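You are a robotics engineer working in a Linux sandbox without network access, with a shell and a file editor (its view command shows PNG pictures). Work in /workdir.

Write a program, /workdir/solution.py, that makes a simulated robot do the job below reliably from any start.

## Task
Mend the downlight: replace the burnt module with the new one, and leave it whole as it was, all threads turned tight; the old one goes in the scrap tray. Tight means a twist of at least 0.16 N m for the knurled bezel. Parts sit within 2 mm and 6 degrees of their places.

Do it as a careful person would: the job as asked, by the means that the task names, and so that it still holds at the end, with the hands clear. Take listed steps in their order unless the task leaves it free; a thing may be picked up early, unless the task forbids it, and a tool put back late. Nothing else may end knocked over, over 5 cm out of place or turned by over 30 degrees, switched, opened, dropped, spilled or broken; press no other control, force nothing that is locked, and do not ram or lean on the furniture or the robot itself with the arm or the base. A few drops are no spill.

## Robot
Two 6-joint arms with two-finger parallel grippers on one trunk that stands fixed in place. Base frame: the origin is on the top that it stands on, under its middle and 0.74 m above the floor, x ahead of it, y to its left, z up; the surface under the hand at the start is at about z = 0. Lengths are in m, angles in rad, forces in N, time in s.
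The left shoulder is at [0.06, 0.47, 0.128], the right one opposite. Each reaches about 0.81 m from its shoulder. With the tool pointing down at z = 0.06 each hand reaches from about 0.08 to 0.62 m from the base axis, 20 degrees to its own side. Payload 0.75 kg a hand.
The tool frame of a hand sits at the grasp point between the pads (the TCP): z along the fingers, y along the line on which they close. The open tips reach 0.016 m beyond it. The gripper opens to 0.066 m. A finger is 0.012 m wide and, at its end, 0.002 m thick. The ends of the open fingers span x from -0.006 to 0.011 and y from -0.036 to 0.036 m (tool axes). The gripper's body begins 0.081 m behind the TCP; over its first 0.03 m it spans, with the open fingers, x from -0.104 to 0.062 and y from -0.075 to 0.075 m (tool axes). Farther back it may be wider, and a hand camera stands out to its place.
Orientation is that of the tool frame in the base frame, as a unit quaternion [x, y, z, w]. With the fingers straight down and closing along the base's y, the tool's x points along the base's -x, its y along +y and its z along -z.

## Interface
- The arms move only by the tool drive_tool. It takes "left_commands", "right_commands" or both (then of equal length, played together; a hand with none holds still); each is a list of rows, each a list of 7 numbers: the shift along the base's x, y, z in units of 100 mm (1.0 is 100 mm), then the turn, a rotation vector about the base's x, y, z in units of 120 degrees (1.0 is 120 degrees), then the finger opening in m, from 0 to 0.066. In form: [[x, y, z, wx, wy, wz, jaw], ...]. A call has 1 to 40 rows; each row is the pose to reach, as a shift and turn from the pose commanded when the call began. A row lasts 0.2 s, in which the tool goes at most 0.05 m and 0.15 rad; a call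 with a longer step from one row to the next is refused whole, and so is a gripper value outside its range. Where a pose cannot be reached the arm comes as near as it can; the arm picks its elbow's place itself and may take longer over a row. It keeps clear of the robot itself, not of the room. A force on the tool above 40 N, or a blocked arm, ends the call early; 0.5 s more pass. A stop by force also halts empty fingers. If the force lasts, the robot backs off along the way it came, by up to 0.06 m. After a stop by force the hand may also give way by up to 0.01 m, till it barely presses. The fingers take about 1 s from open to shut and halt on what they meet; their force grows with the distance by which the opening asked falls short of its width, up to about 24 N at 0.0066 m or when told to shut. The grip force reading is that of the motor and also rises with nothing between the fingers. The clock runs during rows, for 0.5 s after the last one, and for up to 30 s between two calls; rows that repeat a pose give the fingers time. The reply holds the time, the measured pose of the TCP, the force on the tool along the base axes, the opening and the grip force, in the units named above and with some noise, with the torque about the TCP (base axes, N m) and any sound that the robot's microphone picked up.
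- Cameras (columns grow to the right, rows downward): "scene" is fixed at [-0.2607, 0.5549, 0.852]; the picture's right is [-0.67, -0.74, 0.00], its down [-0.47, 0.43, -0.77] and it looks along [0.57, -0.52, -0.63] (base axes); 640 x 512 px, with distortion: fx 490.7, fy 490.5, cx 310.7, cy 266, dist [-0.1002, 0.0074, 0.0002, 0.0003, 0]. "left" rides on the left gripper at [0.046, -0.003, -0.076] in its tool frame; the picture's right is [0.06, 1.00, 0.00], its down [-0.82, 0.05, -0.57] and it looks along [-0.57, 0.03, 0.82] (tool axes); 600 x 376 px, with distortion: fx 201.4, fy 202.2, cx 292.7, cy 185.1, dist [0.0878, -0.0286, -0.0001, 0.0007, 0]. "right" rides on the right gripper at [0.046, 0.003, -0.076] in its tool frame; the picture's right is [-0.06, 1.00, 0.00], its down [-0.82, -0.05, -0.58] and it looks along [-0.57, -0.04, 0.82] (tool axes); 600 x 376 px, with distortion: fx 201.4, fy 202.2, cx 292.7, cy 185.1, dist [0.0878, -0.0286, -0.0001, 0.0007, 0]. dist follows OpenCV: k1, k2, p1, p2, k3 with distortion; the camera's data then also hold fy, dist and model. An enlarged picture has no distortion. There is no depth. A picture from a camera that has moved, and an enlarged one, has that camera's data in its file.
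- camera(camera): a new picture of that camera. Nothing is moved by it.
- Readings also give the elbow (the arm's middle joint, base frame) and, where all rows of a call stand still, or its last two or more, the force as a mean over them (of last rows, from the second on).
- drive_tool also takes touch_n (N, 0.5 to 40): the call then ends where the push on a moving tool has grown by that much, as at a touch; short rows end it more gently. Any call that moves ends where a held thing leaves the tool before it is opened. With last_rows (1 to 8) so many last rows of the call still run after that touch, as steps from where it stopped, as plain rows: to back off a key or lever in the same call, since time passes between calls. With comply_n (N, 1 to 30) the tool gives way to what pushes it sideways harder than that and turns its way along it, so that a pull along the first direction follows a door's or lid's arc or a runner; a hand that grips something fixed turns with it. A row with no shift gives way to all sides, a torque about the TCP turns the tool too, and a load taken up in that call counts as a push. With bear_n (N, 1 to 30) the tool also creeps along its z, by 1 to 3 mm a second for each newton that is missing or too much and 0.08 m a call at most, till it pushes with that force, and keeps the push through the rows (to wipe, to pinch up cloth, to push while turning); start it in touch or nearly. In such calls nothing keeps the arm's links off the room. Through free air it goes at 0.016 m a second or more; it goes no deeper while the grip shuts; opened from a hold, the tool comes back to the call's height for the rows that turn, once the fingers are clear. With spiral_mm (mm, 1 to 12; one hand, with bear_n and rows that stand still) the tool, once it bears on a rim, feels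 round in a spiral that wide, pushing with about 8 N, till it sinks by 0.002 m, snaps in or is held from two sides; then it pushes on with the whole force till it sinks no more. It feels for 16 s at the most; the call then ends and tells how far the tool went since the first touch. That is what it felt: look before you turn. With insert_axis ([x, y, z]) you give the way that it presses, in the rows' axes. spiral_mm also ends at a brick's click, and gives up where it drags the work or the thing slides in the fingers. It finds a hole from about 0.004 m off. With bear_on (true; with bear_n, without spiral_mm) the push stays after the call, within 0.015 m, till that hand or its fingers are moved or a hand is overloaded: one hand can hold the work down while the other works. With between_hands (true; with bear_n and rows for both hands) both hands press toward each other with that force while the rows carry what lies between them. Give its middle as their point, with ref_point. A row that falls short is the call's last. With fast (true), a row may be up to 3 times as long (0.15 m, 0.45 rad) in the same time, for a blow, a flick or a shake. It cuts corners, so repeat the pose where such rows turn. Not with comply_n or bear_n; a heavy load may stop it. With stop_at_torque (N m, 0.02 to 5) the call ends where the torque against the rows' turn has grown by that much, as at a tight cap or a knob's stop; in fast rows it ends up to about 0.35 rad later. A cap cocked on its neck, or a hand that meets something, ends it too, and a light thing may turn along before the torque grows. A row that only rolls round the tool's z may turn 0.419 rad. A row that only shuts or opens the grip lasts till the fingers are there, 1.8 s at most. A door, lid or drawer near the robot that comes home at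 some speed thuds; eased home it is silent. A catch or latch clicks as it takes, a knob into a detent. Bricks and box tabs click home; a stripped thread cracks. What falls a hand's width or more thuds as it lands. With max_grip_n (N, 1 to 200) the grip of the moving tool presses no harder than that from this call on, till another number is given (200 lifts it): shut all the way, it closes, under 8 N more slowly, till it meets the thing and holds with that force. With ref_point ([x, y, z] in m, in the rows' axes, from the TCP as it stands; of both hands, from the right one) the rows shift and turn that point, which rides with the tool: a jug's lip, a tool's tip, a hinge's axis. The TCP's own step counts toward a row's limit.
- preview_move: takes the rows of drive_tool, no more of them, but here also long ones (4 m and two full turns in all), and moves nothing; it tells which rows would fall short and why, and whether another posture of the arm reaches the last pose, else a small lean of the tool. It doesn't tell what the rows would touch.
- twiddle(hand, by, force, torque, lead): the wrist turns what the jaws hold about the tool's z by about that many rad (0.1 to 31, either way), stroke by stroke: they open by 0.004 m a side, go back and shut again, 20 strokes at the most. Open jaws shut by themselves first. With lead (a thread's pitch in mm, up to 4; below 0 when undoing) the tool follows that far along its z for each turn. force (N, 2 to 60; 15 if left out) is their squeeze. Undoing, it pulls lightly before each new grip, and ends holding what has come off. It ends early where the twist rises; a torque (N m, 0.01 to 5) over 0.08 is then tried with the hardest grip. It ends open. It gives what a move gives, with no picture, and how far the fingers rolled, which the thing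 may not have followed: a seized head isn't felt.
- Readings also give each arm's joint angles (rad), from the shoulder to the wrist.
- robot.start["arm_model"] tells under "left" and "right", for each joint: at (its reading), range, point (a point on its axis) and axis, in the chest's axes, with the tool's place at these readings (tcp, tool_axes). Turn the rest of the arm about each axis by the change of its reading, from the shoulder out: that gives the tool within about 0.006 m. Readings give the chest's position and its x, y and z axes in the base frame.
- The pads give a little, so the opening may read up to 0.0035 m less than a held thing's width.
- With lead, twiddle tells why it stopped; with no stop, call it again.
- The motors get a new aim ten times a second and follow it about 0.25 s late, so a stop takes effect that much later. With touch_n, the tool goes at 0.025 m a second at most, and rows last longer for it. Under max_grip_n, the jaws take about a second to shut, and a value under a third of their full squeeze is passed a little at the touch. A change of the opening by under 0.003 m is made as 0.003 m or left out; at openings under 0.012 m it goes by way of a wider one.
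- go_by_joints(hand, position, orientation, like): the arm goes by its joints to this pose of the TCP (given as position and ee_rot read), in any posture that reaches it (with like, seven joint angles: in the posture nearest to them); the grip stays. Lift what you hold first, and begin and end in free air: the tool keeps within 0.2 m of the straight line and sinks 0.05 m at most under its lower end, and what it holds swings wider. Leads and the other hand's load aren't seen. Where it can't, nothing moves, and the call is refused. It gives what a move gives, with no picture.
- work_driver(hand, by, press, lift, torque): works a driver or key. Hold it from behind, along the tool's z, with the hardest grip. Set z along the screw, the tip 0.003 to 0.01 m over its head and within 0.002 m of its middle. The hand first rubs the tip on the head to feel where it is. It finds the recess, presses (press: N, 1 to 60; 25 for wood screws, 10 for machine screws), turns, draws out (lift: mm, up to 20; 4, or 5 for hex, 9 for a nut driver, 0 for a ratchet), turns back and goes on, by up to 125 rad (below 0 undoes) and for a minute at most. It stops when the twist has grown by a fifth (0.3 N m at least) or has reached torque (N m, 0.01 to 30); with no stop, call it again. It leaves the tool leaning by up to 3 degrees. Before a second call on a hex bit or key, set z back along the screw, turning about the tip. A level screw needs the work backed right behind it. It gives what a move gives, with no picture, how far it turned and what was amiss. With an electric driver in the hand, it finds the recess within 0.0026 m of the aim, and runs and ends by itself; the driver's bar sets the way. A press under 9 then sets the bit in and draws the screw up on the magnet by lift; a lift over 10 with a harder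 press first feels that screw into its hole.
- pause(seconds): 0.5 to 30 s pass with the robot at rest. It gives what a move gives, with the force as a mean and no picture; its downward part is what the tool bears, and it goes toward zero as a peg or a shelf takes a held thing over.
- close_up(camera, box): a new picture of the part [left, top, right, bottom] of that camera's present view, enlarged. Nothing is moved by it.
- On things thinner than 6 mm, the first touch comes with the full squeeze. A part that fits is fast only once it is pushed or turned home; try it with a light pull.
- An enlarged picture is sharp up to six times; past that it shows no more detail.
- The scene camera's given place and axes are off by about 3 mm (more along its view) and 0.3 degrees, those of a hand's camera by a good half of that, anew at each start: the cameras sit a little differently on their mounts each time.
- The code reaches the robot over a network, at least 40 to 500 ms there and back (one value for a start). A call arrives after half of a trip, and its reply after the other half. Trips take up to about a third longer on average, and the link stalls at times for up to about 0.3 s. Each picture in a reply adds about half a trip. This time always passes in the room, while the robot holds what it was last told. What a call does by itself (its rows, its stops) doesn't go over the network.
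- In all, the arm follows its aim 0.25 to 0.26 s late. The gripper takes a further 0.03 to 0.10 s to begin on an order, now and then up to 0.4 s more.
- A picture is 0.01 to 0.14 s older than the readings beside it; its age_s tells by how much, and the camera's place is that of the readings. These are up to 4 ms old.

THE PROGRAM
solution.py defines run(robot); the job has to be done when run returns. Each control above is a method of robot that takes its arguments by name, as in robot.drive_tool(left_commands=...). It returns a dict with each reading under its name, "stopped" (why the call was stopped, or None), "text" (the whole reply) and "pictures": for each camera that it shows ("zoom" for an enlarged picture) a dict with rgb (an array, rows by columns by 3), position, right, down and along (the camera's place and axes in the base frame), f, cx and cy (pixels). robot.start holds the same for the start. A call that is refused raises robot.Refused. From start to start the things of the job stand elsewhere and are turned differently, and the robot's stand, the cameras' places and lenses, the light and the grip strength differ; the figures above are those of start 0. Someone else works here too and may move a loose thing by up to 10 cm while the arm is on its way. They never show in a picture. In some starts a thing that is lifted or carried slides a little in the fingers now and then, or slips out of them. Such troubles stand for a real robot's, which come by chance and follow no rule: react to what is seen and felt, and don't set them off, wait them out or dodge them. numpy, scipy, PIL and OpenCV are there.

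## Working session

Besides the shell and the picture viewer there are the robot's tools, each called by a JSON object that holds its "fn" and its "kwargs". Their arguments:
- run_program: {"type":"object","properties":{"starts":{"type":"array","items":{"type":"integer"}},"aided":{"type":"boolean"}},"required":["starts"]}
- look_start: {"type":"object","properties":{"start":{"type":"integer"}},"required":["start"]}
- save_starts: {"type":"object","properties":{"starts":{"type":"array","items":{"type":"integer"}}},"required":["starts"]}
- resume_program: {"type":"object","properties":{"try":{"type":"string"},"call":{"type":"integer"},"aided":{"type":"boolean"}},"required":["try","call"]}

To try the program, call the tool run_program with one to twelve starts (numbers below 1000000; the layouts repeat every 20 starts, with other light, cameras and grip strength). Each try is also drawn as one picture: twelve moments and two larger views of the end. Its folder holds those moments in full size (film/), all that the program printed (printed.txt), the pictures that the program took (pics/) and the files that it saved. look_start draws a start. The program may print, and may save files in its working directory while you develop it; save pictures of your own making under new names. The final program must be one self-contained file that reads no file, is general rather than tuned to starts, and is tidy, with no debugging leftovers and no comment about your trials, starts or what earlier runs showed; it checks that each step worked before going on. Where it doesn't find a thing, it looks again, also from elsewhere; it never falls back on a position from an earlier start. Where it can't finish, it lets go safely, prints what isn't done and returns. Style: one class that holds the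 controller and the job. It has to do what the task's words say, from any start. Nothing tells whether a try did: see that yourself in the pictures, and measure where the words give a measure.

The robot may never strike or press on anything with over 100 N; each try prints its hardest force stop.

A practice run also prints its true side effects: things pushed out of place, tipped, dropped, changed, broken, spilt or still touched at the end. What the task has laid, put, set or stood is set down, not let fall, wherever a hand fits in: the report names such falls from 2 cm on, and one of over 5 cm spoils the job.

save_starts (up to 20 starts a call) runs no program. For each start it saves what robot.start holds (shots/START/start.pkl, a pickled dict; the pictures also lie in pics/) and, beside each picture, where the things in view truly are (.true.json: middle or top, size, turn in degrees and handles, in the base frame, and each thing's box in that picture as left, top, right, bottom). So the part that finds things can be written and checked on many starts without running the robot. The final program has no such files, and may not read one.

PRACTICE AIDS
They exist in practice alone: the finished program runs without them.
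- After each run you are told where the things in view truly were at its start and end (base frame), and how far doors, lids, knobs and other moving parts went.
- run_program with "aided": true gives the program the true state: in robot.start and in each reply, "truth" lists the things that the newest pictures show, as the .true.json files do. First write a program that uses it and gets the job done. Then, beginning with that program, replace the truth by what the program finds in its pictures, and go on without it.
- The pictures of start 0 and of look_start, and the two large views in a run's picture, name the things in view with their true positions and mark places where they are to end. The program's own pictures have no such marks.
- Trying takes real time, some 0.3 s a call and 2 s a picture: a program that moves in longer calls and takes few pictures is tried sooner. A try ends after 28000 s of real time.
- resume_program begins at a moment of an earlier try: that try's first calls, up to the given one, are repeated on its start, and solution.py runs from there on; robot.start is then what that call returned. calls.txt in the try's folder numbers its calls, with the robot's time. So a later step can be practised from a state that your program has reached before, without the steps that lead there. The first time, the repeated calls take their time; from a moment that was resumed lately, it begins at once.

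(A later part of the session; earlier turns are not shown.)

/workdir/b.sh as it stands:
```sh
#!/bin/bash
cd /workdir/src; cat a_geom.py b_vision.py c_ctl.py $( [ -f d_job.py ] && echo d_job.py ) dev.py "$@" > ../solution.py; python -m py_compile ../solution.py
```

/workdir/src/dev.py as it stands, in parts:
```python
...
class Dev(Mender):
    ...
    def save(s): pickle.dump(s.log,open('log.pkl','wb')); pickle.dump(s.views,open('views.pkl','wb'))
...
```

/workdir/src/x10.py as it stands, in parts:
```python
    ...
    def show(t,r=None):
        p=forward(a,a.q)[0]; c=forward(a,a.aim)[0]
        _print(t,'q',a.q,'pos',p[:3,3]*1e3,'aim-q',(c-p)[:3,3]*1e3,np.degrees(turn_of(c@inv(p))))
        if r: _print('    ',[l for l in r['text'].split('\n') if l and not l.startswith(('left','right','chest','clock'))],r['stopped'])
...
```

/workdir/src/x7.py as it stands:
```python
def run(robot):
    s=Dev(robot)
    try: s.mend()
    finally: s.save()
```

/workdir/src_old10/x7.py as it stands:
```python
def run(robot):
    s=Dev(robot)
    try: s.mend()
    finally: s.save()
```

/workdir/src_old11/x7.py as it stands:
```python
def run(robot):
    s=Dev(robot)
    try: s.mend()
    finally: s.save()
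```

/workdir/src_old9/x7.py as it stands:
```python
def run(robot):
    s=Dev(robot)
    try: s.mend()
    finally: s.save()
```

{"fn": "run_program", "kwargs": {"starts": [200,201,202,203,204,205,206,207,208,209,210,211]}}

```text
start 200: the program ran to its end; ended at 538 s after 449 calls; force stops 0; side effects: none; picture: runs/051_start200/film.png
truly, at the start (base frame, m): new module middle [0.236, -0.304, 0.008], turned 68.0 degrees; frosted lens middle [0.367, -0.15, 0.091], turned -90.0 degrees; knurled bezel middle [0.367, -0.15, 0.074], turned -90.0 degrees; scrap tray top [0.357, 0.135, 0.004], turned -87.0 degrees; leaflet middle [0.551, -0.249, 0.133], turned -87.0 degrees; screw holder middle [0.267, 0.71, 0.008], turned -90.0 degrees; scrap tray middle [0.357, 0.135, 0.018], turned -87.0 degrees
truly, at the end (base frame, m): frosted lens middle [0.367, -0.15, 0.091], turned -88.0 degrees; knurled bezel middle [0.367, -0.15, 0.074], turned 102.0 degrees; burnt module middle [0.357, 0.135, 0.012], turned -85.0 degrees; scrap tray top [0.357, 0.135, 0.004], turned -87.0 degrees; screw holder middle [0.267, 0.71, 0.008], turned -90.0 degrees; leaflet middle [0.551, -0.249, 0.133], turned -87.0 degrees; scrap tray middle [0.357, 0.135, 0.018], turned -87.0 degrees
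Trouble: stopped in row 9 (right hand): the held thing left the tool; the commanded pose is now the measured one.
Trouble: stopped in row 5 (right hand): the held thing left the tool; the commanded pose is now the measured one.
The bezel is down and holds a twist of over 0.28 N m.
The downlight is mended.

start 201: the program ran to its end; ended at 507 s after 377 calls; force stops 0; side effects: none; picture: runs/051_start201/film.png
truly, at the start (base frame, m): new module middle [0.266, -0.196, 0.008], turned -11.0 degrees; frosted lens middle [0.367, -0.15, 0.091], turned -90.0 degrees; knurled bezel middle [0.367, -0.15, 0.074], turned -90.0 degrees; scrap tray top [0.357, 0.135, 0.004], turned -87.0 degrees; scrap tray middle [0.357, 0.135, 0.018], turned -87.0 degrees; leaflet middle [0.559, -0.037, 0.133], turned -87.0 degrees
truly, at the end (base frame, m): round reflector middle [0.366, -0.15, 0.08], turned -89.0 degrees; frosted lens middle [0.366, -0.15, 0.091], turned -89.0 degrees; knurled bezel middle [0.367, -0.15, 0.075], turned 116.0 degrees; burnt module middle [0.355, 0.135, 0.012], turned -51.0 degrees; scrap tray top [0.357, 0.135, 0.004], turned -87.0 degrees; screw holder middle [0.267, 0.71, 0.008], turned -90.0 degrees; scrap tray middle [0.357, 0.135, 0.018], turned -87.0 degrees
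The bezel is down and holds a twist of over 0.25 N m.
The downlight is mended.

start 202: the program ran to its end; ended at 510 s after 375 calls; force stops 0; side effects: none; picture: runs/051_start202/film.png
truly, at the start (base frame, m): new module middle [0.09, -0.259, 0.008], turned 104.0 degrees; frosted lens middle [0.267, -0.1, 0.091], turned -90.0 degrees; knurled bezel middle [0.267, -0.1, 0.074], turned -90.0 degrees; scrap tray top [0.257, 0.185, 0.004], turned -87.0 degrees; leaflet middle [0.481, -0.191, 0.133], turned -99.0 degrees; scrap tray middle [0.257, 0.185, 0.018], turned -87.0 degrees
truly, at the end (base frame, m): round reflector middle [0.268, -0.1, 0.08], turned -83.0 degrees; frosted lens middle [0.268, -0.1, 0.091], turned -87.0 degrees; knurled bezel middle [0.267, -0.1, 0.075], turned 116.0 degrees; burnt module middle [0.255, 0.185, 0.012], turned -57.0 degrees; scrap tray top [0.257, 0.185, 0.004], turned -87.0 degrees; scrap tray middle [0.257, 0.185, 0.018], turned -87.0 degrees; leaflet middle [0.481, -0.191, 0.133], turned -99.0 degrees
The bezel is down and holds a twist of over 0.25 N m.
The downlight is mended.

start 203: the program ran to its end; ended at 482 s after 385 calls; force stops 0; side effects: none; picture: runs/051_start203/film.png
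truly, at the start (base frame, m): new module middle [0.25, -0.169, 0.008], turned 38.0 degrees; frosted lens middle [0.317, -0.05, 0.091], turned -90.0 degrees; knurled bezel middle [0.317, -0.05, 0.074], turned -90.0 degrees; scrap tray top [0.307, 0.235, 0.004], turned -87.0 degrees; leaflet middle [0.507, -0.187, 0.133], turned -92.0 degrees; scrap tray middle [0.307, 0.235, 0.018], turned -87.0 degrees
truly, at the end (base frame, m): round reflector middle [0.317, -0.049, 0.08], turned -84.0 degrees; frosted lens middle [0.317, -0.049, 0.091], turned -90.0 degrees; knurled bezel middle [0.317, -0.05, 0.075], turned 119.0 degrees; burnt module middle [0.308, 0.231, 0.012], turned -33.0 degrees; scrap tray top [0.307, 0.235, 0.004], turned -87.0 degrees; scrap tray middle [0.307, 0.235, 0.018], turned -87.0 degrees; leaflet middle [0.507, -0.187, 0.133], turned -92.0 degrees
The bezel is down and holds a twist of over 0.25 N m.
The downlight is mended.

start 204: the program ran to its end; ended at 482 s after 363 calls; force stops 0; side effects: none; picture: runs/051_start204/film.png
truly, at the start (base frame, m): new module middle [0.181, -0.297, 0.008], turned -129.0 degrees; frosted lens middle [0.317, -0.05, 0.091], turned -90.0 degrees; knurled bezel middle [0.317, -0.05, 0.074], turned -90.0 degrees; scrap tray top [0.307, 0.235, 0.004], turned -87.0 degrees; leaflet middle [0.499, -0.163, 0.133], turned -81.0 degrees; scrap tray middle [0.307, 0.235, 0.018], turned -87.0 degrees
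truly, at the end (base frame, m): frosted lens middle [0.316, -0.049, 0.091], turned -91.0 degrees; knurled bezel middle [0.317, -0.05, 0.075], turned 116.0 degrees; burnt module middle [0.308, 0.232, 0.012], turned -46.0 degrees; scrap tray top [0.307, 0.235, 0.004], turned -87.0 degrees; scrap tray middle [0.307, 0.235, 0.018], turned -87.0 degrees; leaflet middle [0.499, -0.163, 0.133], turned -81.0 degrees
The bezel is down and holds a twist of over 0.26 N m.
The downlight is mended.

start 205: the program ran to its end; ended at 443 s after 367 calls; force stops 0; side effects: none; picture: runs/051_start205/film.png
truly, at the start (base frame, m): new module middle [0.289, -0.261, 0.008], turned -173.0 degrees; frosted lens middle [0.317, -0.1, 0.091], turned -90.0 degrees; knurled bezel middle [0.317, -0.1, 0.074], turned -90.0 degrees; scrap tray top [0.307, 0.185, 0.004], turned -87.0 degrees; scrap tray middle [0.307, 0.185, 0.018], turned -87.0 degrees; leaflet middle [0.565, -0.047, 0.133], turned -89.0 degrees
truly, at the end (base frame, m): frosted lens middle [0.318, -0.1, 0.091], turned -90.0 degrees; knurled bezel middle [0.317, -0.1, 0.075], turned 112.0 degrees; burnt module middle [0.309, 0.181, 0.012], turned -48.0 degrees; scrap tray top [0.307, 0.185, 0.004], turned -87.0 degrees; screw holder middle [0.217, 0.76, 0.008], turned -90.0 degrees; scrap tray middle [0.307, 0.185, 0.018], turned -87.0 degrees
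The bezel is down and holds a twist of over 0.25 N m.
The downlight is mended.

start 206: the program ran to its end; ended at 469 s after 362 calls; force stops 0; side effects: none; picture: runs/051_start206/film.png
truly, at the start (base frame, m): new module middle [0.221, -0.226, 0.008], turned -113.0 degrees; frosted lens middle [0.267, -0.05, 0.091], turned -90.0 degrees; knurled bezel middle [0.267, -0.05, 0.074], turned -90.0 degrees; scrap tray top [0.257, 0.235, 0.004], turned -87.0 degrees; leaflet middle [0.472, -0.168, 0.133], turned -86.0 degrees; scrap tray middle [0.257, 0.235, 0.018], turned -87.0 degrees
truly, at the end (base frame, m): round reflector middle [0.267, -0.05, 0.08], turned -91.0 degrees; frosted lens middle [0.268, -0.05, 0.091], turned -91.0 degrees; knurled bezel middle [0.267, -0.05, 0.075], turned 117.0 degrees; burnt module middle [0.254, 0.233, 0.012], turned -49.0 degrees; scrap tray top [0.257, 0.235, 0.004], turned -87.0 degrees; scrap tray middle [0.257, 0.235, 0.018], turned -87.0 degrees; leaflet middle [0.472, -0.168, 0.133], turned -86.0 degrees
The bezel is down and holds a twist of over 0.24 N m.
The downlight is mended.

start 207: the program ran to its end; ended at 554 s after 395 calls; force stops 0; side effects: none; picture: runs/051_start207/film.png
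truly, at the start (base frame, m): new module middle [0.389, -0.279, 0.008], turned -111.0 degrees; frosted lens middle [0.367, -0.15, 0.091], turned -90.0 degrees; knurled bezel middle [0.367, -0.15, 0.074], turned -90.0 degrees; scrap tray top [0.357, 0.135, 0.004], turned -87.0 degrees; scrap tray middle [0.357, 0.135, 0.018], turned -87.0 degrees; leaflet middle [0.575, -0.173, 0.133], turned -85.0 degrees
truly, at the end (base frame, m): frosted lens middle [0.366, -0.15, 0.09], turned -90.0 degrees; knurled bezel middle [0.367, -0.15, 0.075], turned 89.0 degrees; burnt module middle [0.358, 0.135, 0.012], turned -18.0 degrees; scrap tray top [0.357, 0.135, 0.004], turned -87.0 degrees; screw holder middle [0.267, 0.71, 0.008], turned -90.0 degrees; scrap tray middle [0.357, 0.135, 0.018], turned -87.0 degrees
The bezel is down and holds a twist of over 0.25 N m.
The downlight is mended.

start 208: the program ran to its end; ended at 676 s after 477 calls; force stops 0; side effects: none; picture: runs/051_start208/film.png
truly, at the start (base frame, m): new module middle [0.429, -0.338, 0.008], turned 5.0 degrees; frosted lens middle [0.367, -0.1, 0.091], turned -90.0 degrees; knurled bezel middle [0.367, -0.1, 0.074], turned -90.0 degrees; scrap tray top [0.357, 0.185, 0.004], turned -87.0 degrees; scrap tray middle [0.357, 0.185, 0.018], turned -87.0 degrees; leaflet middle [0.576, -0.007, 0.133], turned -81.0 degrees
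truly, at the end (base frame, m): frosted lens middle [0.367, -0.099, 0.091], turned -90.0 degrees; knurled bezel middle [0.367, -0.1, 0.075], turned 116.0 degrees; burnt module middle [0.356, 0.183, 0.012], turned -56.0 degrees; scrap tray top [0.357, 0.185, 0.004], turned -87.0 degrees; scrap tray middle [0.357, 0.185, 0.018], turned -87.0 degrees
The bezel is down and holds a twist of over 0.24 N m.
The downlight is mended.

start 209: the program ran to its end; ended at 614 s after 498 calls; force stops 0; side effects: none; picture: runs/051_start209/film.png
truly, at the start (base frame, m): new module middle [0.338, -0.245, 0.008], turned -26.0 degrees; frosted lens middle [0.367, -0.05, 0.091], turned -90.0 degrees; knurled bezel middle [0.367, -0.05, 0.074], turned -90.0 degrees; scrap tray top [0.357, 0.235, 0.004], turned -87.0 degrees; scrap tray middle [0.357, 0.235, 0.018], turned -87.0 degrees; leaflet middle [0.582, -0.035, 0.133], turned -80.0 degrees
truly, at the end (base frame, m): frosted lens middle [0.367, -0.051, 0.09], turned -88.0 degrees; knurled bezel middle [0.367, -0.05, 0.075], turned 67.0 degrees; burnt module middle [0.358, 0.236, 0.012], turned -50.0 degrees; scrap tray top [0.357, 0.235, 0.004], turned -87.0 degrees; scrap tray middle [0.357, 0.235, 0.018], turned -87.0 degrees
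Trouble: stopped in row 5 (right hand): the held thing left the tool; the commanded pose is now the measured one.
Trouble: stopped in row 5 (right hand): the held thing left the tool; the commanded pose is now the measured one.
Trouble: the bezel is not in the hand as it should be.
The bezel is down and holds a twist of over 0.27 N m.
The downlight is mended.

start 210: the program ran to its end; ended at 506 s after 331 calls; force stops 0; side effects: none; picture: runs/051_start210/film.png
truly, at the start (base frame, m): new module middle [0.252, -0.057, 0.008], turned 109.0 degrees; frosted lens middle [0.317, 0.05, 0.091], turned -90.0 degrees; knurled bezel middle [0.317, 0.05, 0.074], turned -90.0 degrees; scrap tray top [0.307, 0.335, 0.004], turned -87.0 degrees; leaflet middle [0.491, -0.053, 0.133], turned -92.0 degrees; scrap tray middle [0.307, 0.335, 0.018], turned -87.0 degrees
truly, at the end (base frame, m): frosted lens middle [0.318, 0.049, 0.091], turned -90.0 degrees; knurled bezel middle [0.317, 0.05, 0.075], turned 111.0 degrees; burnt module middle [0.306, 0.337, 0.012], turned -60.0 degrees; scrap tray top [0.307, 0.335, 0.004], turned -87.0 degrees; scrap tray middle [0.307, 0.335, 0.018], turned -87.0 degrees
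The bezel is down and holds a twist of over 0.24 N m.
The downlight is mended.

start 211: the program ran to its end; ended at 579 s after 395 calls; force stops 0; side effects: none; picture: runs/051_start211/film.png
truly, at the start (base frame, m): new module middle [0.138, -0.063, 0.008], turned 101.0 degrees; frosted lens middle [0.317, 0.0, 0.091], turned -90.0 degrees; knurled bezel middle [0.317, 0.0, 0.074], turned -90.0 degrees; scrap tray top [0.307, 0.285, 0.004], turned -87.0 degrees; leaflet middle [0.517, -0.141, 0.133], turned -84.0 degrees; scrap tray middle [0.307, 0.285, 0.018], turned -87.0 degrees
truly, at the end (base frame, m): frosted lens middle [0.316, 0.0, 0.091], turned -88.0 degrees; knurled bezel middle [0.317, 0.0, 0.075], turned 113.0 degrees; burnt module middle [0.306, 0.287, 0.012], turned -65.0 degrees; scrap tray top [0.307, 0.285, 0.004], turned -87.0 degrees; scrap tray middle [0.307, 0.285, 0.018], turned -87.0 degrees
Trouble: the reflector with its lens is not in the hand as it should be.
The bezel is down and holds a twist of over 0.26 N m.
The downlight is mended.
```

```bash
cd /workdir; ls runs/051_start209; for s in 200 208 209 211; do echo == $s; awk '{print $4}' runs/051_start$s/calls.txt | sort | uniq -c | tr '\n' ' '; echo; done; sed -n 1,5p runs/051_start209/calls.txt; cat runs/051_start209/printed.txt
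```

```text
calls.txt
film
film.png
pics
printed.txt
solution.py
== 200
     15 camera      60 close_up     365 drive_tool       6 go_by_joints       3 pause 
== 208
     10 camera      59 close_up     405 drive_tool       2 go_by_joints       1 pause 
== 209
     12 camera      59 close_up     415 drive_tool       8 go_by_joints       4 pause 
== 211
     10 camera      48 close_up     331 drive_tool       4 go_by_joints       2 pause 
1 0.1 s camera
2 2.5 s close_up
3 7.5 s drive_tool
4 7.6 s camera
5 13.2 s camera
Trouble: stopped in row 5 (right hand): the held thing left the tool; the commanded pose is now the measured one.
Trouble: stopped in row 5 (right hand): the held thing left the tool; the commanded pose is now the measured one.
Trouble: the bezel is not in the hand as it should be.
The bezel is down and holds a twist of over 0.27 N m.
The downlight is mended.
```

View /workdir/runs/051_start209/film.png

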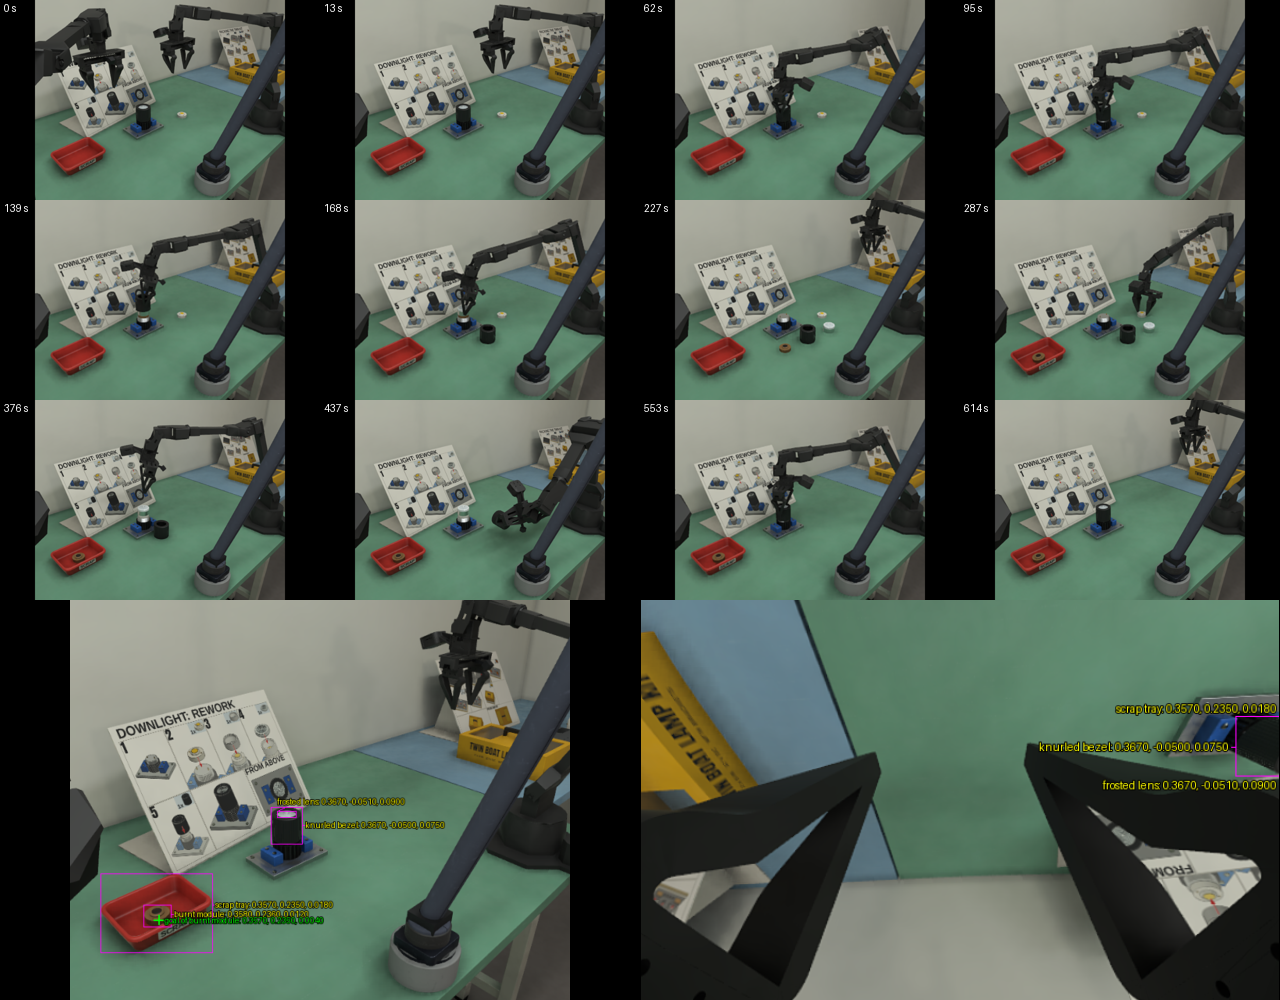

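View /workdir/runs/051_start208/film.png

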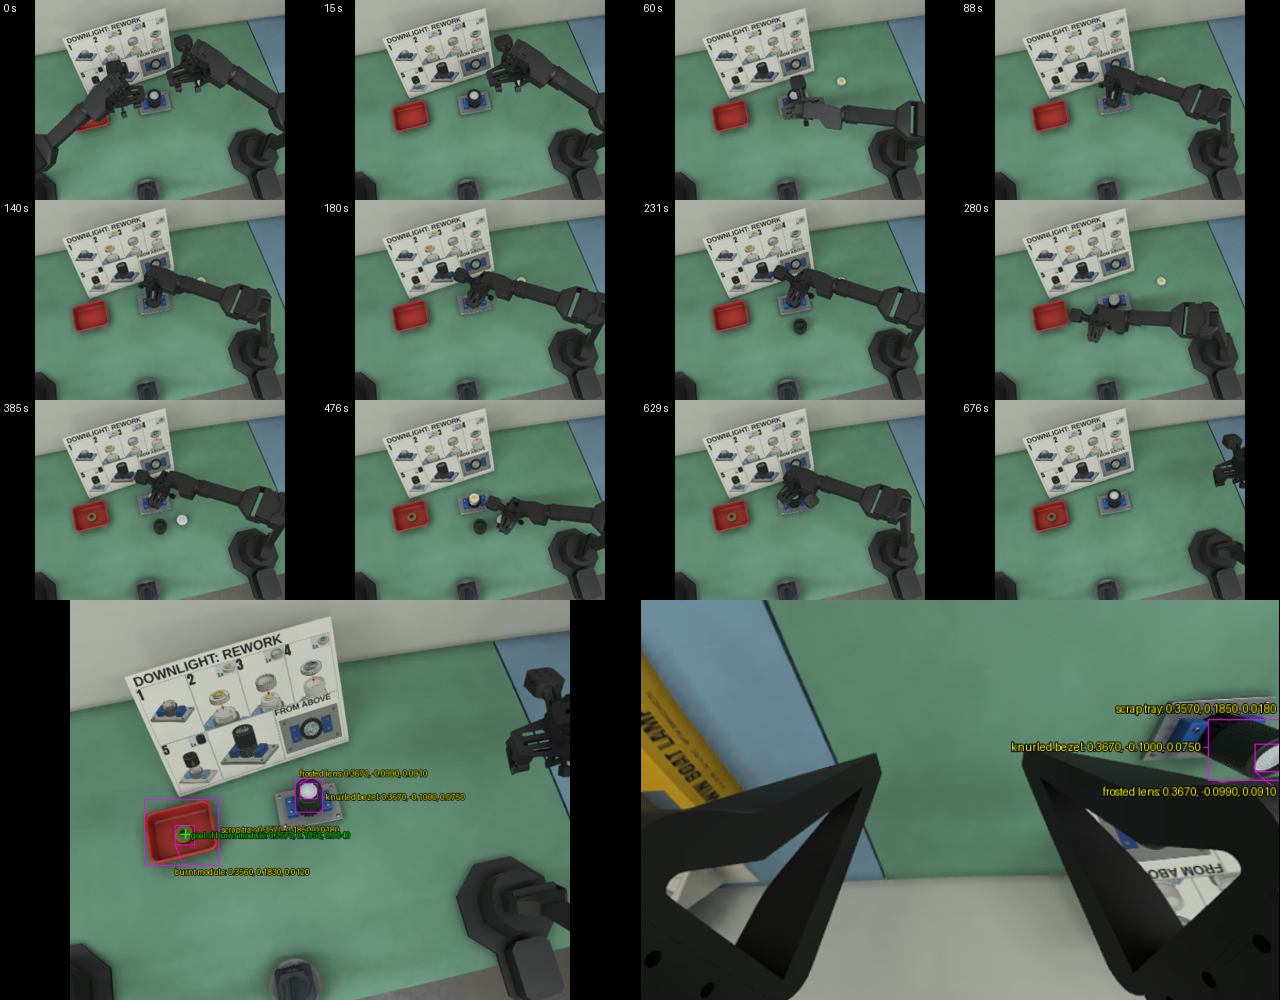

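```bash
cd /workdir; awk '{printf "%s:%s:%s ", $1,$2,substr($4,1,2)} END{print ""}' runs/051_start208/calls.txt | sed 's/ [0-9]*:[0-9.]*:dr//g' | fold -w 200; echo; awk '{printf "%s:%s:%s ", $1,$2,substr($4,1,2)} END{print ""}' runs/051_start211/calls.txt | sed 's/ [0-9]*:[0-9.]*:dr//g' | fold -w 200; cat show.py
```

```text
1:0.2:ca 2:3.0:cl 4:9.2:ca 5:14.9:ca 6:15.6:cl 7:19.1:cl 8:22.5:cl 9:25.8:ca 10:26.4:cl 11:30.6:cl 12:34.7:cl 13:37.9:ca 14:38.5:cl 15:41.6:cl 17:45.6:cl 19:48.6:cl 21:52.9:cl 23:60.1:cl 25:63.9:cl 27
:72.9:cl 29:78.1:cl 42:100.4:cl 51:118.7:cl 59:135.9:cl 70:156.0:cl 79:166.3:cl 100:191.5:cl 101:192.3:ca 104:196.8:cl 115:208.1:cl 118:212.3:cl 133:230.1:cl 134:231.0:ca 137:235.5:cl 146:245.0:cl 149
:250.1:cl 162:265.1:cl 163:265.9:ca 166:270.2:cl 180:284.6:cl 184:296.1:cl 194:307.2:cl 197:312.0:cl 198:312.7:ca 200:319.8:cl 212:332.6:cl 216:344.5:cl 218:346.9:cl 227:357.6:cl 230:363.9:cl 247:381.
5:cl 262:397.1:cl 277:413.1:cl 294:430.8:cl 309:446.5:cl 329:467.9:cl 331:470.9:cl 343:485.3:cl 346:489.8:cl 367:512.1:cl 369:515.8:cl 381:529.1:cl 384:533.8:cl 419:570.4:cl 420:573.4:ca 433:601.0:cl 
444:623.3:cl 453:641.4:cl 466:660.5:cl 473:669.2:pa 474:670.3:go 475:671.4:go 

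1:0.2:ca 2:2.8:cl 4:8.8:ca 5:14.9:ca 6:15.6:cl 8:19.7:cl 10:22.8:cl 12:27.1:cl 14:34.2:cl 16:38.1:cl 18:47.0:cl 20:52.4:cl 33:74.8:cl 42:92.9:cl 50:110.0:cl 60:129.6:cl 69:139.7:cl 92:166.9:cl 93:167.
9:ca 96:172.5:cl 107:184.3:cl 109:187.7:cl 121:202.4:cl 122:203.3:ca 125:208.6:cl 126:210.9:pa 127:212.0:go 131:215.4:ca 150:236.8:go 153:240.9:cl 154:242.4:ca 155:243.1:cl 156:245.9:ca 157:246.6:cl 1
59:250.0:cl 170:263.0:cl 172:267.8:cl 173:268.5:ca 175:276.1:cl 184:285.9:cl 187:293.2:cl 198:306.0:cl 201:311.2:cl 219:330.9:cl 222:335.8:cl 232:348.3:cl 235:353.5:cl 255:375.6:cl 257:379.6:cl 264:38
8.4:cl 267:394.2:cl 284:412.3:cl 286:416.6:cl 298:430.3:cl 301:435.0:cl 341:477.0:cl 342:480.0:ca 355:505.7:cl 364:524.5:cl 372:544.7:cl 384:563.0:cl 392:572.6:pa 393:573.7:go 394:574.7:go 
from lib import *
run=sys.argv[1]; ns=[int(x) for x in sys.argv[4:]]
V=[v for v in load(run) if v['n'] in ns]; ims=[]
for v in V:
    im=Image.open(v['file']).convert('RGB'); ImageDraw.Draw(im).text((3,3),f"{v['n']} {v['tag']}",fill=(255,0,255)); ims.append(im)
montage(ims,'mine/show.png',int(sys.argv[2]),float(sys.argv[3]))
```

```bash
cd /workdir; ./b.sh x7.py; cat an94.py
```

```text
import glob,re,collections,sys
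C=collections.defaultdict(list)
for d in sorted(sum((glob.glob(f'runs/{p}_*') for p in sys.argv[1:]),[])):
    L=open(d+'/log.txt').read().split('====')
    for b in L:
        if ' SEAT ' in b:
            m=re.search(r'inspect (.*?) at',b); n=len(re.findall(r'CREEP \w+ +0.003',b))
            if m: C[m[1]].append((n,d[5:]))
for k,v in C.items(): print(k,sorted(collections.Counter(n for n,_ in v).items()),[(n,d) for n,d in v if n>2])
```

{"fn": "run_program", "kwargs": {"starts": [208,211]}}

```text
start 208: the program ran to its end; ended at 570 s after 378 calls; force stops 0; side effects: none; picture: runs/052_start208/film.png
truly, at the start (base frame, m): new module middle [0.429, -0.338, 0.008], turned 5.0 degrees; frosted lens middle [0.367, -0.1, 0.091], turned -90.0 degrees; knurled bezel middle [0.367, -0.1, 0.074], turned -90.0 degrees; scrap tray top [0.357, 0.185, 0.004], turned -87.0 degrees; scrap tray middle [0.357, 0.185, 0.018], turned -87.0 degrees; leaflet middle [0.576, -0.007, 0.133], turned -81.0 degrees
truly, at the end (base frame, m): frosted lens middle [0.367, -0.099, 0.09], turned -91.0 degrees; knurled bezel middle [0.367, -0.1, 0.075], turned 113.0 degrees; burnt module middle [0.356, 0.184, 0.012], turned -54.0 degrees; scrap tray top [0.357, 0.184, 0.004], turned -87.0 degrees; scrap tray middle [0.357, 0.184, 0.018], turned -87.0 degrees
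The bezel is down and holds a twist of over 0.26 N m.
The downlight is mended.

start 211: the program ran to its end; ended at 527 s after 354 calls; force stops 0; side effects: none; picture: runs/052_start211/film.png
truly, at the start (base frame, m): new module middle [0.138, -0.063, 0.008], turned 101.0 degrees; frosted lens middle [0.317, 0.0, 0.091], turned -90.0 degrees; knurled bezel middle [0.317, 0.0, 0.074], turned -90.0 degrees; scrap tray top [0.307, 0.285, 0.004], turned -87.0 degrees; leaflet middle [0.517, -0.141, 0.133], turned -84.0 degrees; scrap tray middle [0.307, 0.285, 0.018], turned -87.0 degrees
truly, at the end (base frame, m): frosted lens middle [0.317, 0.0, 0.091], turned -90.0 degrees; knurled bezel middle [0.317, 0.0, 0.075], turned 116.0 degrees; burnt module middle [0.307, 0.288, 0.012], turned -68.0 degrees; scrap tray top [0.307, 0.285, 0.004], turned -87.0 degrees; scrap tray middle [0.307, 0.285, 0.018], turned -87.0 degrees
The bezel is down and holds a twist of over 0.26 N m.
The downlight is mended.
```

```bash
cd /workdir; ls runs/051_start208/pics | grep png | tr '\n' ' '; echo; ls runs/051_start211/pics | grep png | tr '\n' ' '; echo; python an94.py 045 046 048 052; grep -n "SEAT" -A60 runs/052_start208/log.txt | sed -n 1,50p | cut -c1-170
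```

```text
000_left.png 000_right.png 000_scene.png 001_scene.png 002_zoom.png 005_scene.png 006_scene.png 007_zoom.png 008_zoom.png 009_zoom.png 011_left.png 012_zoom.png 013_zoom.png 015_zoom.png 016_right.png 018_zoom.png 019_zoom.png 022_zoom.png 024_zoom.png 027_zoom.png 030_zoom.png 032_zoom.png 035_zoom.png 038_zoom.png 054_zoom.png 065_zoom.png 075_zoom.png 088_zoom.png 098_zoom.png 122_zoom.png 123_scene.png 126_zoom.png 138_zoom.png 141_zoom.png 158_zoom.png 159_scene.png 162_zoom.png 172_zoom.png 175_zoom.png 189_zoom.png 190_scene.png 193_zoom.png 208_zoom.png 213_zoom.png 223_zoom.png 227_zoom.png 228_left.png 230_zoom.png 243_zoom.png 247_zoom.png 250_zoom.png 259_zoom.png 262_zoom.png 280_zoom.png 296_zoom.png 312_zoom.png 330_zoom.png 345_zoom.png 366_zoom.png 368_zoom.png 381_zoom.png 384_zoom.png 406_zoom.png 408_zoom.png 421_zoom.png 424_zoom.png 460_zoom.png 461_right.png 475_zoom.png 486_zoom.png 496_zoom.png 509_zoom.png 
000_left.png 000_right.png 000_scene.png 001_scene.png 002_zoom.png 005_scene.png 006_scene.png 007_zoom.png 009_zoom.png 012_zoom.png 014_zoom.png 017_zoom.png 019_zoom.png 022_zoom.png 025_zoom.png 041_zoom.png 052_zoom.png 062_zoom.png 074_zoom.png 085_zoom.png 111_zoom.png 112_scene.png 115_zoom.png 127_zoom.png 130_zoom.png 143_zoom.png 144_scene.png 147_zoom.png 154_scene.png 178_zoom.png 179_scene.png 180_zoom.png 181_scene.png 182_zoom.png 184_zoom.png 196_zoom.png 198_zoom.png 199_left.png 202_zoom.png 211_zoom.png 215_zoom.png 226_zoom.png 230_zoom.png 249_zoom.png 252_zoom.png 263_zoom.png 266_zoom.png 287_zoom.png 289_zoom.png 297_zoom.png 300_zoom.png 318_zoom.png 320_zoom.png 333_zoom.png 336_zoom.png 378_zoom.png 379_left.png 393_zoom.png 402_zoom.png 411_zoom.png 424_zoom.png 
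new module [(1, 25), (2, 3)] []
reflector with its lens [(1, 28)] []
bezel [(1, 27), (2, 1)] []
reflector [(1, 1)] []
lens [(1, 1)] []
307:220   345 SEAT right
308-221   347   travel err [-1.2  0.1 -0.2] r [  58.1 -236.7   28.5] tilt [0.8 0.1] q6 1.15 F [-1.5, -0.2, -2.0] M [0.07, -0.03, -0.03] w 0.0396
309-222   351   travel err [ 0.6 -2.6 -1.5] r [ 0.2 -3.8 93.1] tilt [0.5 0.6] q6 -0.12 F [-2.2, -2.2, 0.3] M [-0.03, 0.01, 0.01] w 0.0396
310-223   351   inspect new module at [ 0.51 -1.61 84.7 ] tilt 0.5 yaw 89.6 d [-0.    1.13  0.43] 0.3
311-223   351   CREEP right 
312-224   353     .  -4.0 r [ 0.3 -0.7 80.8] tilt [-0.1 -0.2] q6 -0.12 F [1.1, 1.0, 1.4] M [-0.02, 0.05, -0.06] w 0.0396
313-225   354     .  -4.0 r [-0.6  0.2 78.4] tilt [-0.3 -0.3] q6 -0.12 F [0.6, 0.3, 1.0] M [-0.04, 0.03, -0.07] w 0.0396
314-226   355     .  -4.0 r [-0.  -0.3 74.2] tilt [-0.3 -0.3] q6 -0.13 F [0.4, 0.0, 1.1] M [-0.01, 0.01, -0.04] w 0.0396
315-227   356     .  -3.2 r [-0.1 -0.5 70.7] tilt [-0.1 -0.1] q6 -0.13 F [0.7, 0.9, 1.8] M [-0.03, -0.05, 0.08] w 0.0396
316-227   356   SETTLE right  0.0006
317-227   356   CREEP right  0.003
318-228   357     .  -3.0 r [-0.4 -0.8 67.2] tilt [-0.1 -0.1] q6 -0.13 F [0.5, 1.1, 1.7] M [-0.06, -0.03, 0.06] w 0.0396
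319-229   358     .  -3.0 r [-0.5 -0.7 64.2] tilt [0.1 0.1] q6 -0.13 F [0.6, -0.4, -0.4] M [-0.04, 0.02, 0.02] w 0.0396
320-230   359     .  -3.0 r [-0.4 -0.4 62.3] tilt [0.1 0.1] q6 -0.12 F [0.4, -1.7, 2.2] M [-0.06, 0.1, 0.02] w 0.0396
321-231   360     .  -2.3 r [-0.1 -0.4 60.1] tilt [0.1 0.1] q6 -0.12 F [-0.6, -3.1, 5.7] M [-0.03, 0.16, 0.06] w 0.0396
322-231   360   LET_GO right
323-232   362     grip r [-1.3  0.8 67.6] tilt [ 7.5 12.9] q6 -0.12 F [-0.8, -0.1, 0.4] M [-0.04, 0.0, 0.01] w 0.0554
324-232   362     CREEP right  0.008
325-233   363       .   8.0 r [-2.2 -0.6 74.1] tilt [ 6.6 11.9] q6 -0.12 F [0.0, -1.7, -0.5] M [0.03, -0.01, 0.03] w 0.0554
326-234   364       .   8.0 r [-1.7  0.6 80.4] tilt [ 6.3 11.8] q6 -0.12 F [-0.1, -0.7, -1.2] M [-0.03, -0.03, 0.02] w 0.0554
327-235   365       .   8.0 r [ 0.1  2.3 90.4] tilt [ 7.9 13.4] q6 -0.12 F [4.1, 4.3, -0.3] M [0.01, 0.02, 0.03] w 0.0554
328-236   366     travel err [-0.8 -0.4 -1.5] r [ -0.8   1.9 106.9] tilt [ 7.4 13.2] q6 -0.12 F [-0.6, 0.1, -1.4] M [-0.04, -0.04, -0.02] w 0.0554
329-236   366   REVIEW
330-236   366     REST left
331-237   367     travel err [ 2.3 -1.9  1.8] r [  2.4  -1.9 131.8] tilt [ 9.2 11.1] q6 0.07 F [-0.6, -0.4, -2.2] M [0.05, -0.05, 0.05] w 0.066
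332-238   367     sight right [367.32 -97.     0.  ] ['new '] share 0.82 score 142 new module at [-0.13  0.39 60.16] tilt 0.1 yaw -90.1
333-238   367 ==== step {'beze': [249, -99, 26, 0], 'refl': [260, -199, 9, 0], 'lens': [260, -199, 20, 0], 'burn': [366, 187, 11, 0], 'new ': [367, -97, 68, 0]}
334-238   367 TAKE reflector
335-238   367   REST left
336-238   367   APPROACH right reflector with its lens 
337-239   370     travel err [-0.  -0.2  2.2] r [-116.  -113.9   71.4] tilt [ 8.8 11.9] q6 0.08 F [1.7, 2.0, 0.8] M [0.0, 0.03, 0.01] w 0.062
338-240   370     correct True share 0.98 [ 0.02 -0.02  0.13 -0.03 -0.08 -0.01]
339-240   370     sight right [ 260.06 -198.91   13.  ] ['refl', 'lens', 'refl'] share 0.98 score 228 reflector with its lens at [ 259.87 -198.82    0.32] tilt 0.4 yaw -0
340-240   370   GRASP right reflector with its lens  
341-241   373     travel err [-1.7 -1.8 -2.9] r [-109.2 -103.7   35.1] tilt [ 8.  11.1] q6 0.07 F [-1.5, -2.4, -1.0] M [0.01, 0.08, -0.04] w 0.062
342-241   373     CREEP right  0.007
343-242   374       .  -7.0 r [-106.7 -100.1   28.6] tilt [ 8.6 12.1] q6 0.06 F [0.5, 0.3, 1.6] M [-0.03, 0.0, 0.05] w 0.062
344-243   375       .  -7.0 r [-107.  -100.7   21.3] tilt [ 8.4 11.9] q6 0.06 F [0.2, 0.1, 0.8] M [-0.02, 0.02, -0.02] w 0.062
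345-244   376       .  -7.0 r [-107.6 -101.9   14.5] tilt [ 8.4 11.5] q6 0.08 F [1.0, 0.0, 1.7] M [-0.01, 0.02, 0.01] w 0.062
346-245   377       .  -3.5 r [-107.1 -101.6   10.5] tilt [ 8.3 11.4] q6 0.07 F [0.4, 0.2, 1.5] M [-0.02, 0.0, -0.02] w 0.062
347-245   377     SETTLE right  0.001
348-246   379     grip r [-107.3 -101.4   10.2] tilt [ 8.5 11.4] q6 0.09 F [0.5, 0.4, 3.9] M [-0.12, -0.07, -0.03] w 0.0432
349-246   379   CREEP right  0.005
350-247   380     .   5.0 r [-108.2 -102.8    3.7] tilt [0.9 1.3] q6 0.09 F [-0.2, -0.1, -2.0] M [0.0, -0.02, 0.01] w 0.0432
351-248   381     .   5.0 r [-106.1  -99.1   10.5] tilt [ 0.  -0.2] q6 0.08 F [1.7, 3.0, -0.7] M [-0.06, 0.03, 0.04] w 0.0432
352-249   382     .   1.5 r [-106.4 -102.8   11.6] tilt [-0.  -0.3] q6 0.07 F [2.5, 2.1, -1.0] M [0.01, 0.0, 0.02] w 0.0432
353-250   382   inspect reflector with its lens at [ 259.61 -199.78   11.75] tilt 0.3 yaw 0.1 d [-1.35  0.04  0.28] 0.1
354-250   382 ==== step {'beze': [249, -99, 26, 0], 'burn': [366, 187, 11, 0], 'new ': [367, -97, 68, 0]}
355:250   382 SEAT right
356-251   384   travel err [ 0.6 -1.7 -1.2] r [-106.1 -103.7   40.3] tilt [-0.3 -0.4] q6 0.07 F [-0.3, 0.2, -2.3] M [0.01, -0.03, -0.03] w 0.0432
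```

```bash
cd /workdir; python - <<'E'
from PIL import Image, ImageDraw
fs=['051_start208/pics/%s.png'%n for n in '259_zoom 262_zoom 280_zoom 296_zoom 312_zoom 330_zoom 345_zoom 366_zoom'.split()]+['051_start211/pics/%s.png'%n for n in '143_zoom 147_zoom 154_scene 178_zoom'.split()]
W,H=450,282
M=Image.new('RGB',(W*3,H*4))
for i,f in enumerate(fs):
    im=Image.open('runs/'+f).convert('RGB').resize((W,H)); ImageDraw.Draw(im).text((3,3),f[9:12]+' '+f.split('/')[-1],fill=(255,0,255)); M.paste(im,(i%3*W,i//3*H))
M.save('mine/show.png')
E
```

```text
(no output)
```

View /workdir/mine/show.png

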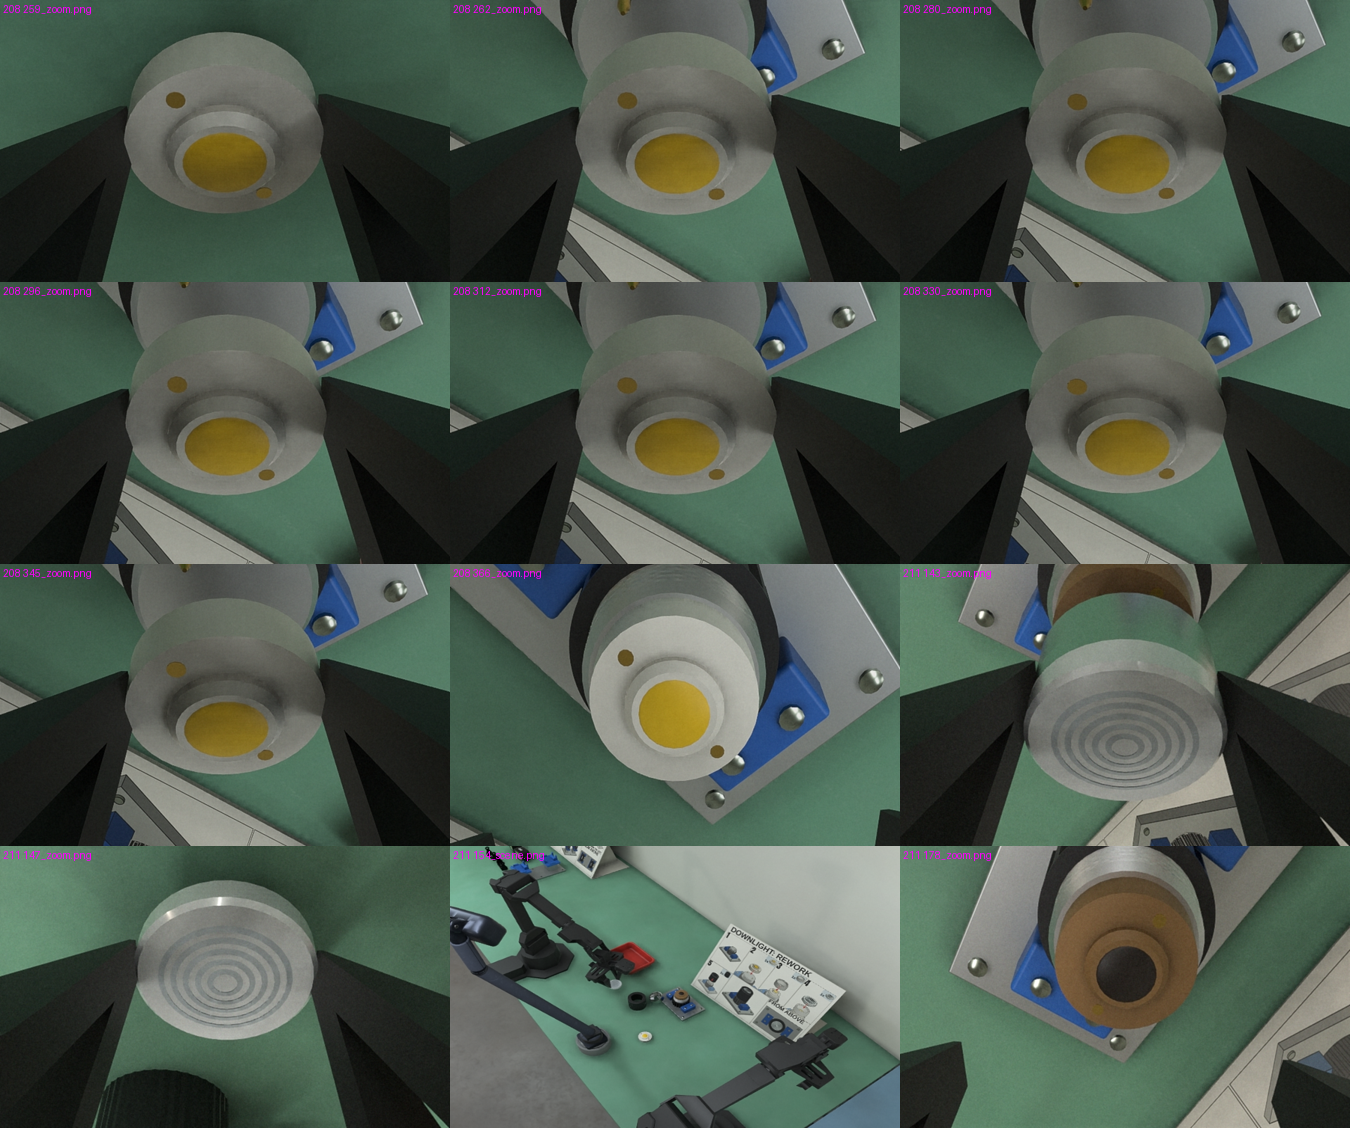

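```bash
cd /workdir; for d in runs/0[3-5]*; do if [ -f $d/printed.txt ] && ! grep -q FAULT $d/printed.txt; then t=$(grep -c Trouble $d/printed.txt); [ $t -gt 0 ] && echo "$d: $(grep Trouble $d/printed.txt | sed 's/Trouble: //; s/stopped in row [0-9]* (\(left\|right\) hand): the held thing left the tool.*/SLIP/' | tr '\n' '|' | cut -c1-200)"; fi; done; grep inspect runs/052_start211/log.txt | cut -c1-150; cat runs/051_start211/calls.txt | sed -n 119,156p | tr '\n' ';'
```

```text
runs/030_start54: SLIP|
runs/031_start25: the fingers meet something on their way to the reflector with its lens.|the fingers meet something on their way to the reflector with its lens.|the fingers meet something on their way to the reflector
runs/031_start30: the bezel is not in the hand as it should be.|
runs/031_start52: the scrap tray is nowhere to be seen.|
runs/031_start59: the robot refused: row 18 steps farther than a row can; nothing moved.|
runs/035_start66: the reflector with its lens is not in the hand as it should be.|
runs/035_start69: the reflector with its lens is not in the hand as it should be.|the fingers missed the reflector.|
runs/042_start103: SLIP|SLIP|
runs/042_start106: SLIP|
runs/042_start111: the fingers missed the new module.|
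runs/043_start112: the new module is nowhere to be seen.|
runs/043_start120: the bezel is not in the hand as it should be.|
runs/043_start122: the reflector with its lens is not in the hand as it should be.|the bezel is not in the hand as it should be.|
runs/044_start112: something is in the way of the new module.|
runs/045_start116: the hand does not get to its place.|
runs/045_start94: the bezel is not in the hand as it should be.|
runs/048_start135: the reflector with its lens is not in the hand as it should be.|SLIP|something is in the way of the new module.|
runs/051_start200: SLIP|SLIP|
runs/051_start209: SLIP|SLIP|the bezel is not in the hand as it should be.|
runs/051_start211: the reflector with its lens is not in the hand as it should be.|
 35    75   inspect bezel at [ 0.1   0.38 50.31] tilt 0.3 yaw -0.1 d [0.1  0.38 0.95] 0.3
 44    94   inspect bezel at [ 0.03  0.44 51.52] tilt 0.3 yaw -0.1 d [0.03 0.44 0.2 ] 0.3
 55   114   inspect bezel at [ 0.09  0.21 52.85] tilt 0.3 yaw -0.1 d [0.09 0.21 0.32] 0.3
 62   130   inspect bezel at [-0.01 -0.14 53.04] tilt 0.2 yaw -0.1 d [-0.01 -0.14 -0.84] 0.2
 94   168   inspect bezel at [  0.1    0.4  108.76] tilt 0.4 yaw -179.9 d [ 0.73 -0.16  0.12] 0.1
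 99   174   inspect bezel at [208.88  80.21  14.84] tilt 0.2 yaw 171.7 d [-0.01  0.56 -0.28] 0.2
123   203   inspect reflector with its lens at [-0.17 -0.64 88.78] tilt 0.2 yaw -180.0 d [-0.63 -0.35  0.36] 0.2
127   209   inspect reflector with its lens at [189.6  182.73  12.39] tilt 0.3 yaw 174.6 d [-0.32  0.29 -0.11] 0.2
153   241   inspect burnt module at [-0.69  1.25 79.88] tilt 0.1 yaw -0.1 d [-0.04  0.42  0.07] 0.3
156   247   inspect burnt module at [310.96 287.28  59.41] tilt 5.7 yaw 24.6 d [-0.79  0.81 -3.94] 6.8
159   250   inspect burnt module at [312.53 288.6   60.45] tilt 0.1 yaw 24.7 d [ 0.4   0.28 -0.1 ] 0.2
162   258     inspect burnt module at [311.83 292.9   15.07] tilt 0.3 yaw 25.6 d [ 0.46 -0.01 -0.53] 0.3
186   289   inspect new module at [145.69 -60.5   12.21] tilt 0.4 yaw -79.6 d [-0.19  0.24  0.56] 0.2
189   294   inspect new module at [ 2.64  1.27 91.09] tilt 0.7 yaw -90.2 d [-0.09  0.37 -0.01] 0.1
219   330   inspect reflector with its lens at [190.81 180.25  12.92] tilt 0.6 yaw -0.1 d [ 0.36 -0.21  0.63] 0.3
222   335   inspect reflector with its lens at [ 0.99  2.96 79.32] tilt 2.4 yaw 5.5 d [ 0.16 -0.18 -7.4 ] 1.8
225   338   inspect reflector with its lens at [-3.11 -1.57 91.8 ] tilt 0.1 yaw 4.6 d [ 0.25  0.05 -0.03] 0.3
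260   379   inspect bezel at [211.3   80.56  11.21] tilt 1.0 yaw -180.0 d [0.25 0.13 0.16] 0.2
263   384   inspect bezel at [ -0.46   3.26 114.92] tilt 0.4 yaw -171.7 d [ 0.32 -0.36  0.03] 0.1
307   444   inspect bezel at [-0.07  0.21 51.9 ] tilt 0.3 yaw -0.1 d [-0.07  0.21 -0.1 ] 0.3
315   465   inspect bezel at [-0.3   0.4  50.64] tilt 0.3 yaw -0.1 d [-0.3   0.4  -0.25] 0.3
327   488   inspect bezel at [ 0.05  0.39 49.35] tilt 0.3 yaw -0.1 d [ 0.05  0.39 -0.29] 0.3
343   511   inspect bezel at [-0.02  0.26 48.81] tilt 0.3 yaw -0.1 d [-0.02  0.26  0.45] 0.3
119 201.0 s drive_tool;120 202.1 s drive_tool;121 202.4 s close_up;122 203.3 s camera;123 207.0 s drive_tool;124 208.2 s drive_tool;125 208.6 s close_up;126 210.9 s pause;127 212.0 s go_by_joints;128 213.0 s drive_tool;129 214.1 s drive_tool;130 215.1 s drive_tool;131 215.4 s camera;132 216.8 s drive_tool;133 218.5 s drive_tool;134 219.7 s drive_tool;135 220.8 s drive_tool;136 221.8 s drive_tool;137 222.9 s drive_tool;138 223.9 s drive_tool;139 224.9 s drive_tool;140 226.0 s drive_tool;141 227.0 s drive_tool;142 228.1 s drive_tool;143 229.2 s drive_tool;144 230.5 s drive_tool;145 231.5 s drive_tool;146 232.6 s drive_tool;147 233.6 s drive_tool;148 234.7 s drive_tool;149 235.7 s drive_tool;150 236.8 s go_by_joints;151 237.8 s drive_tool;152 240.6 s drive_tool;153 240.9 s close_up;154 242.4 s camera;155 243.1 s close_up;156 245.9 s camera;
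```

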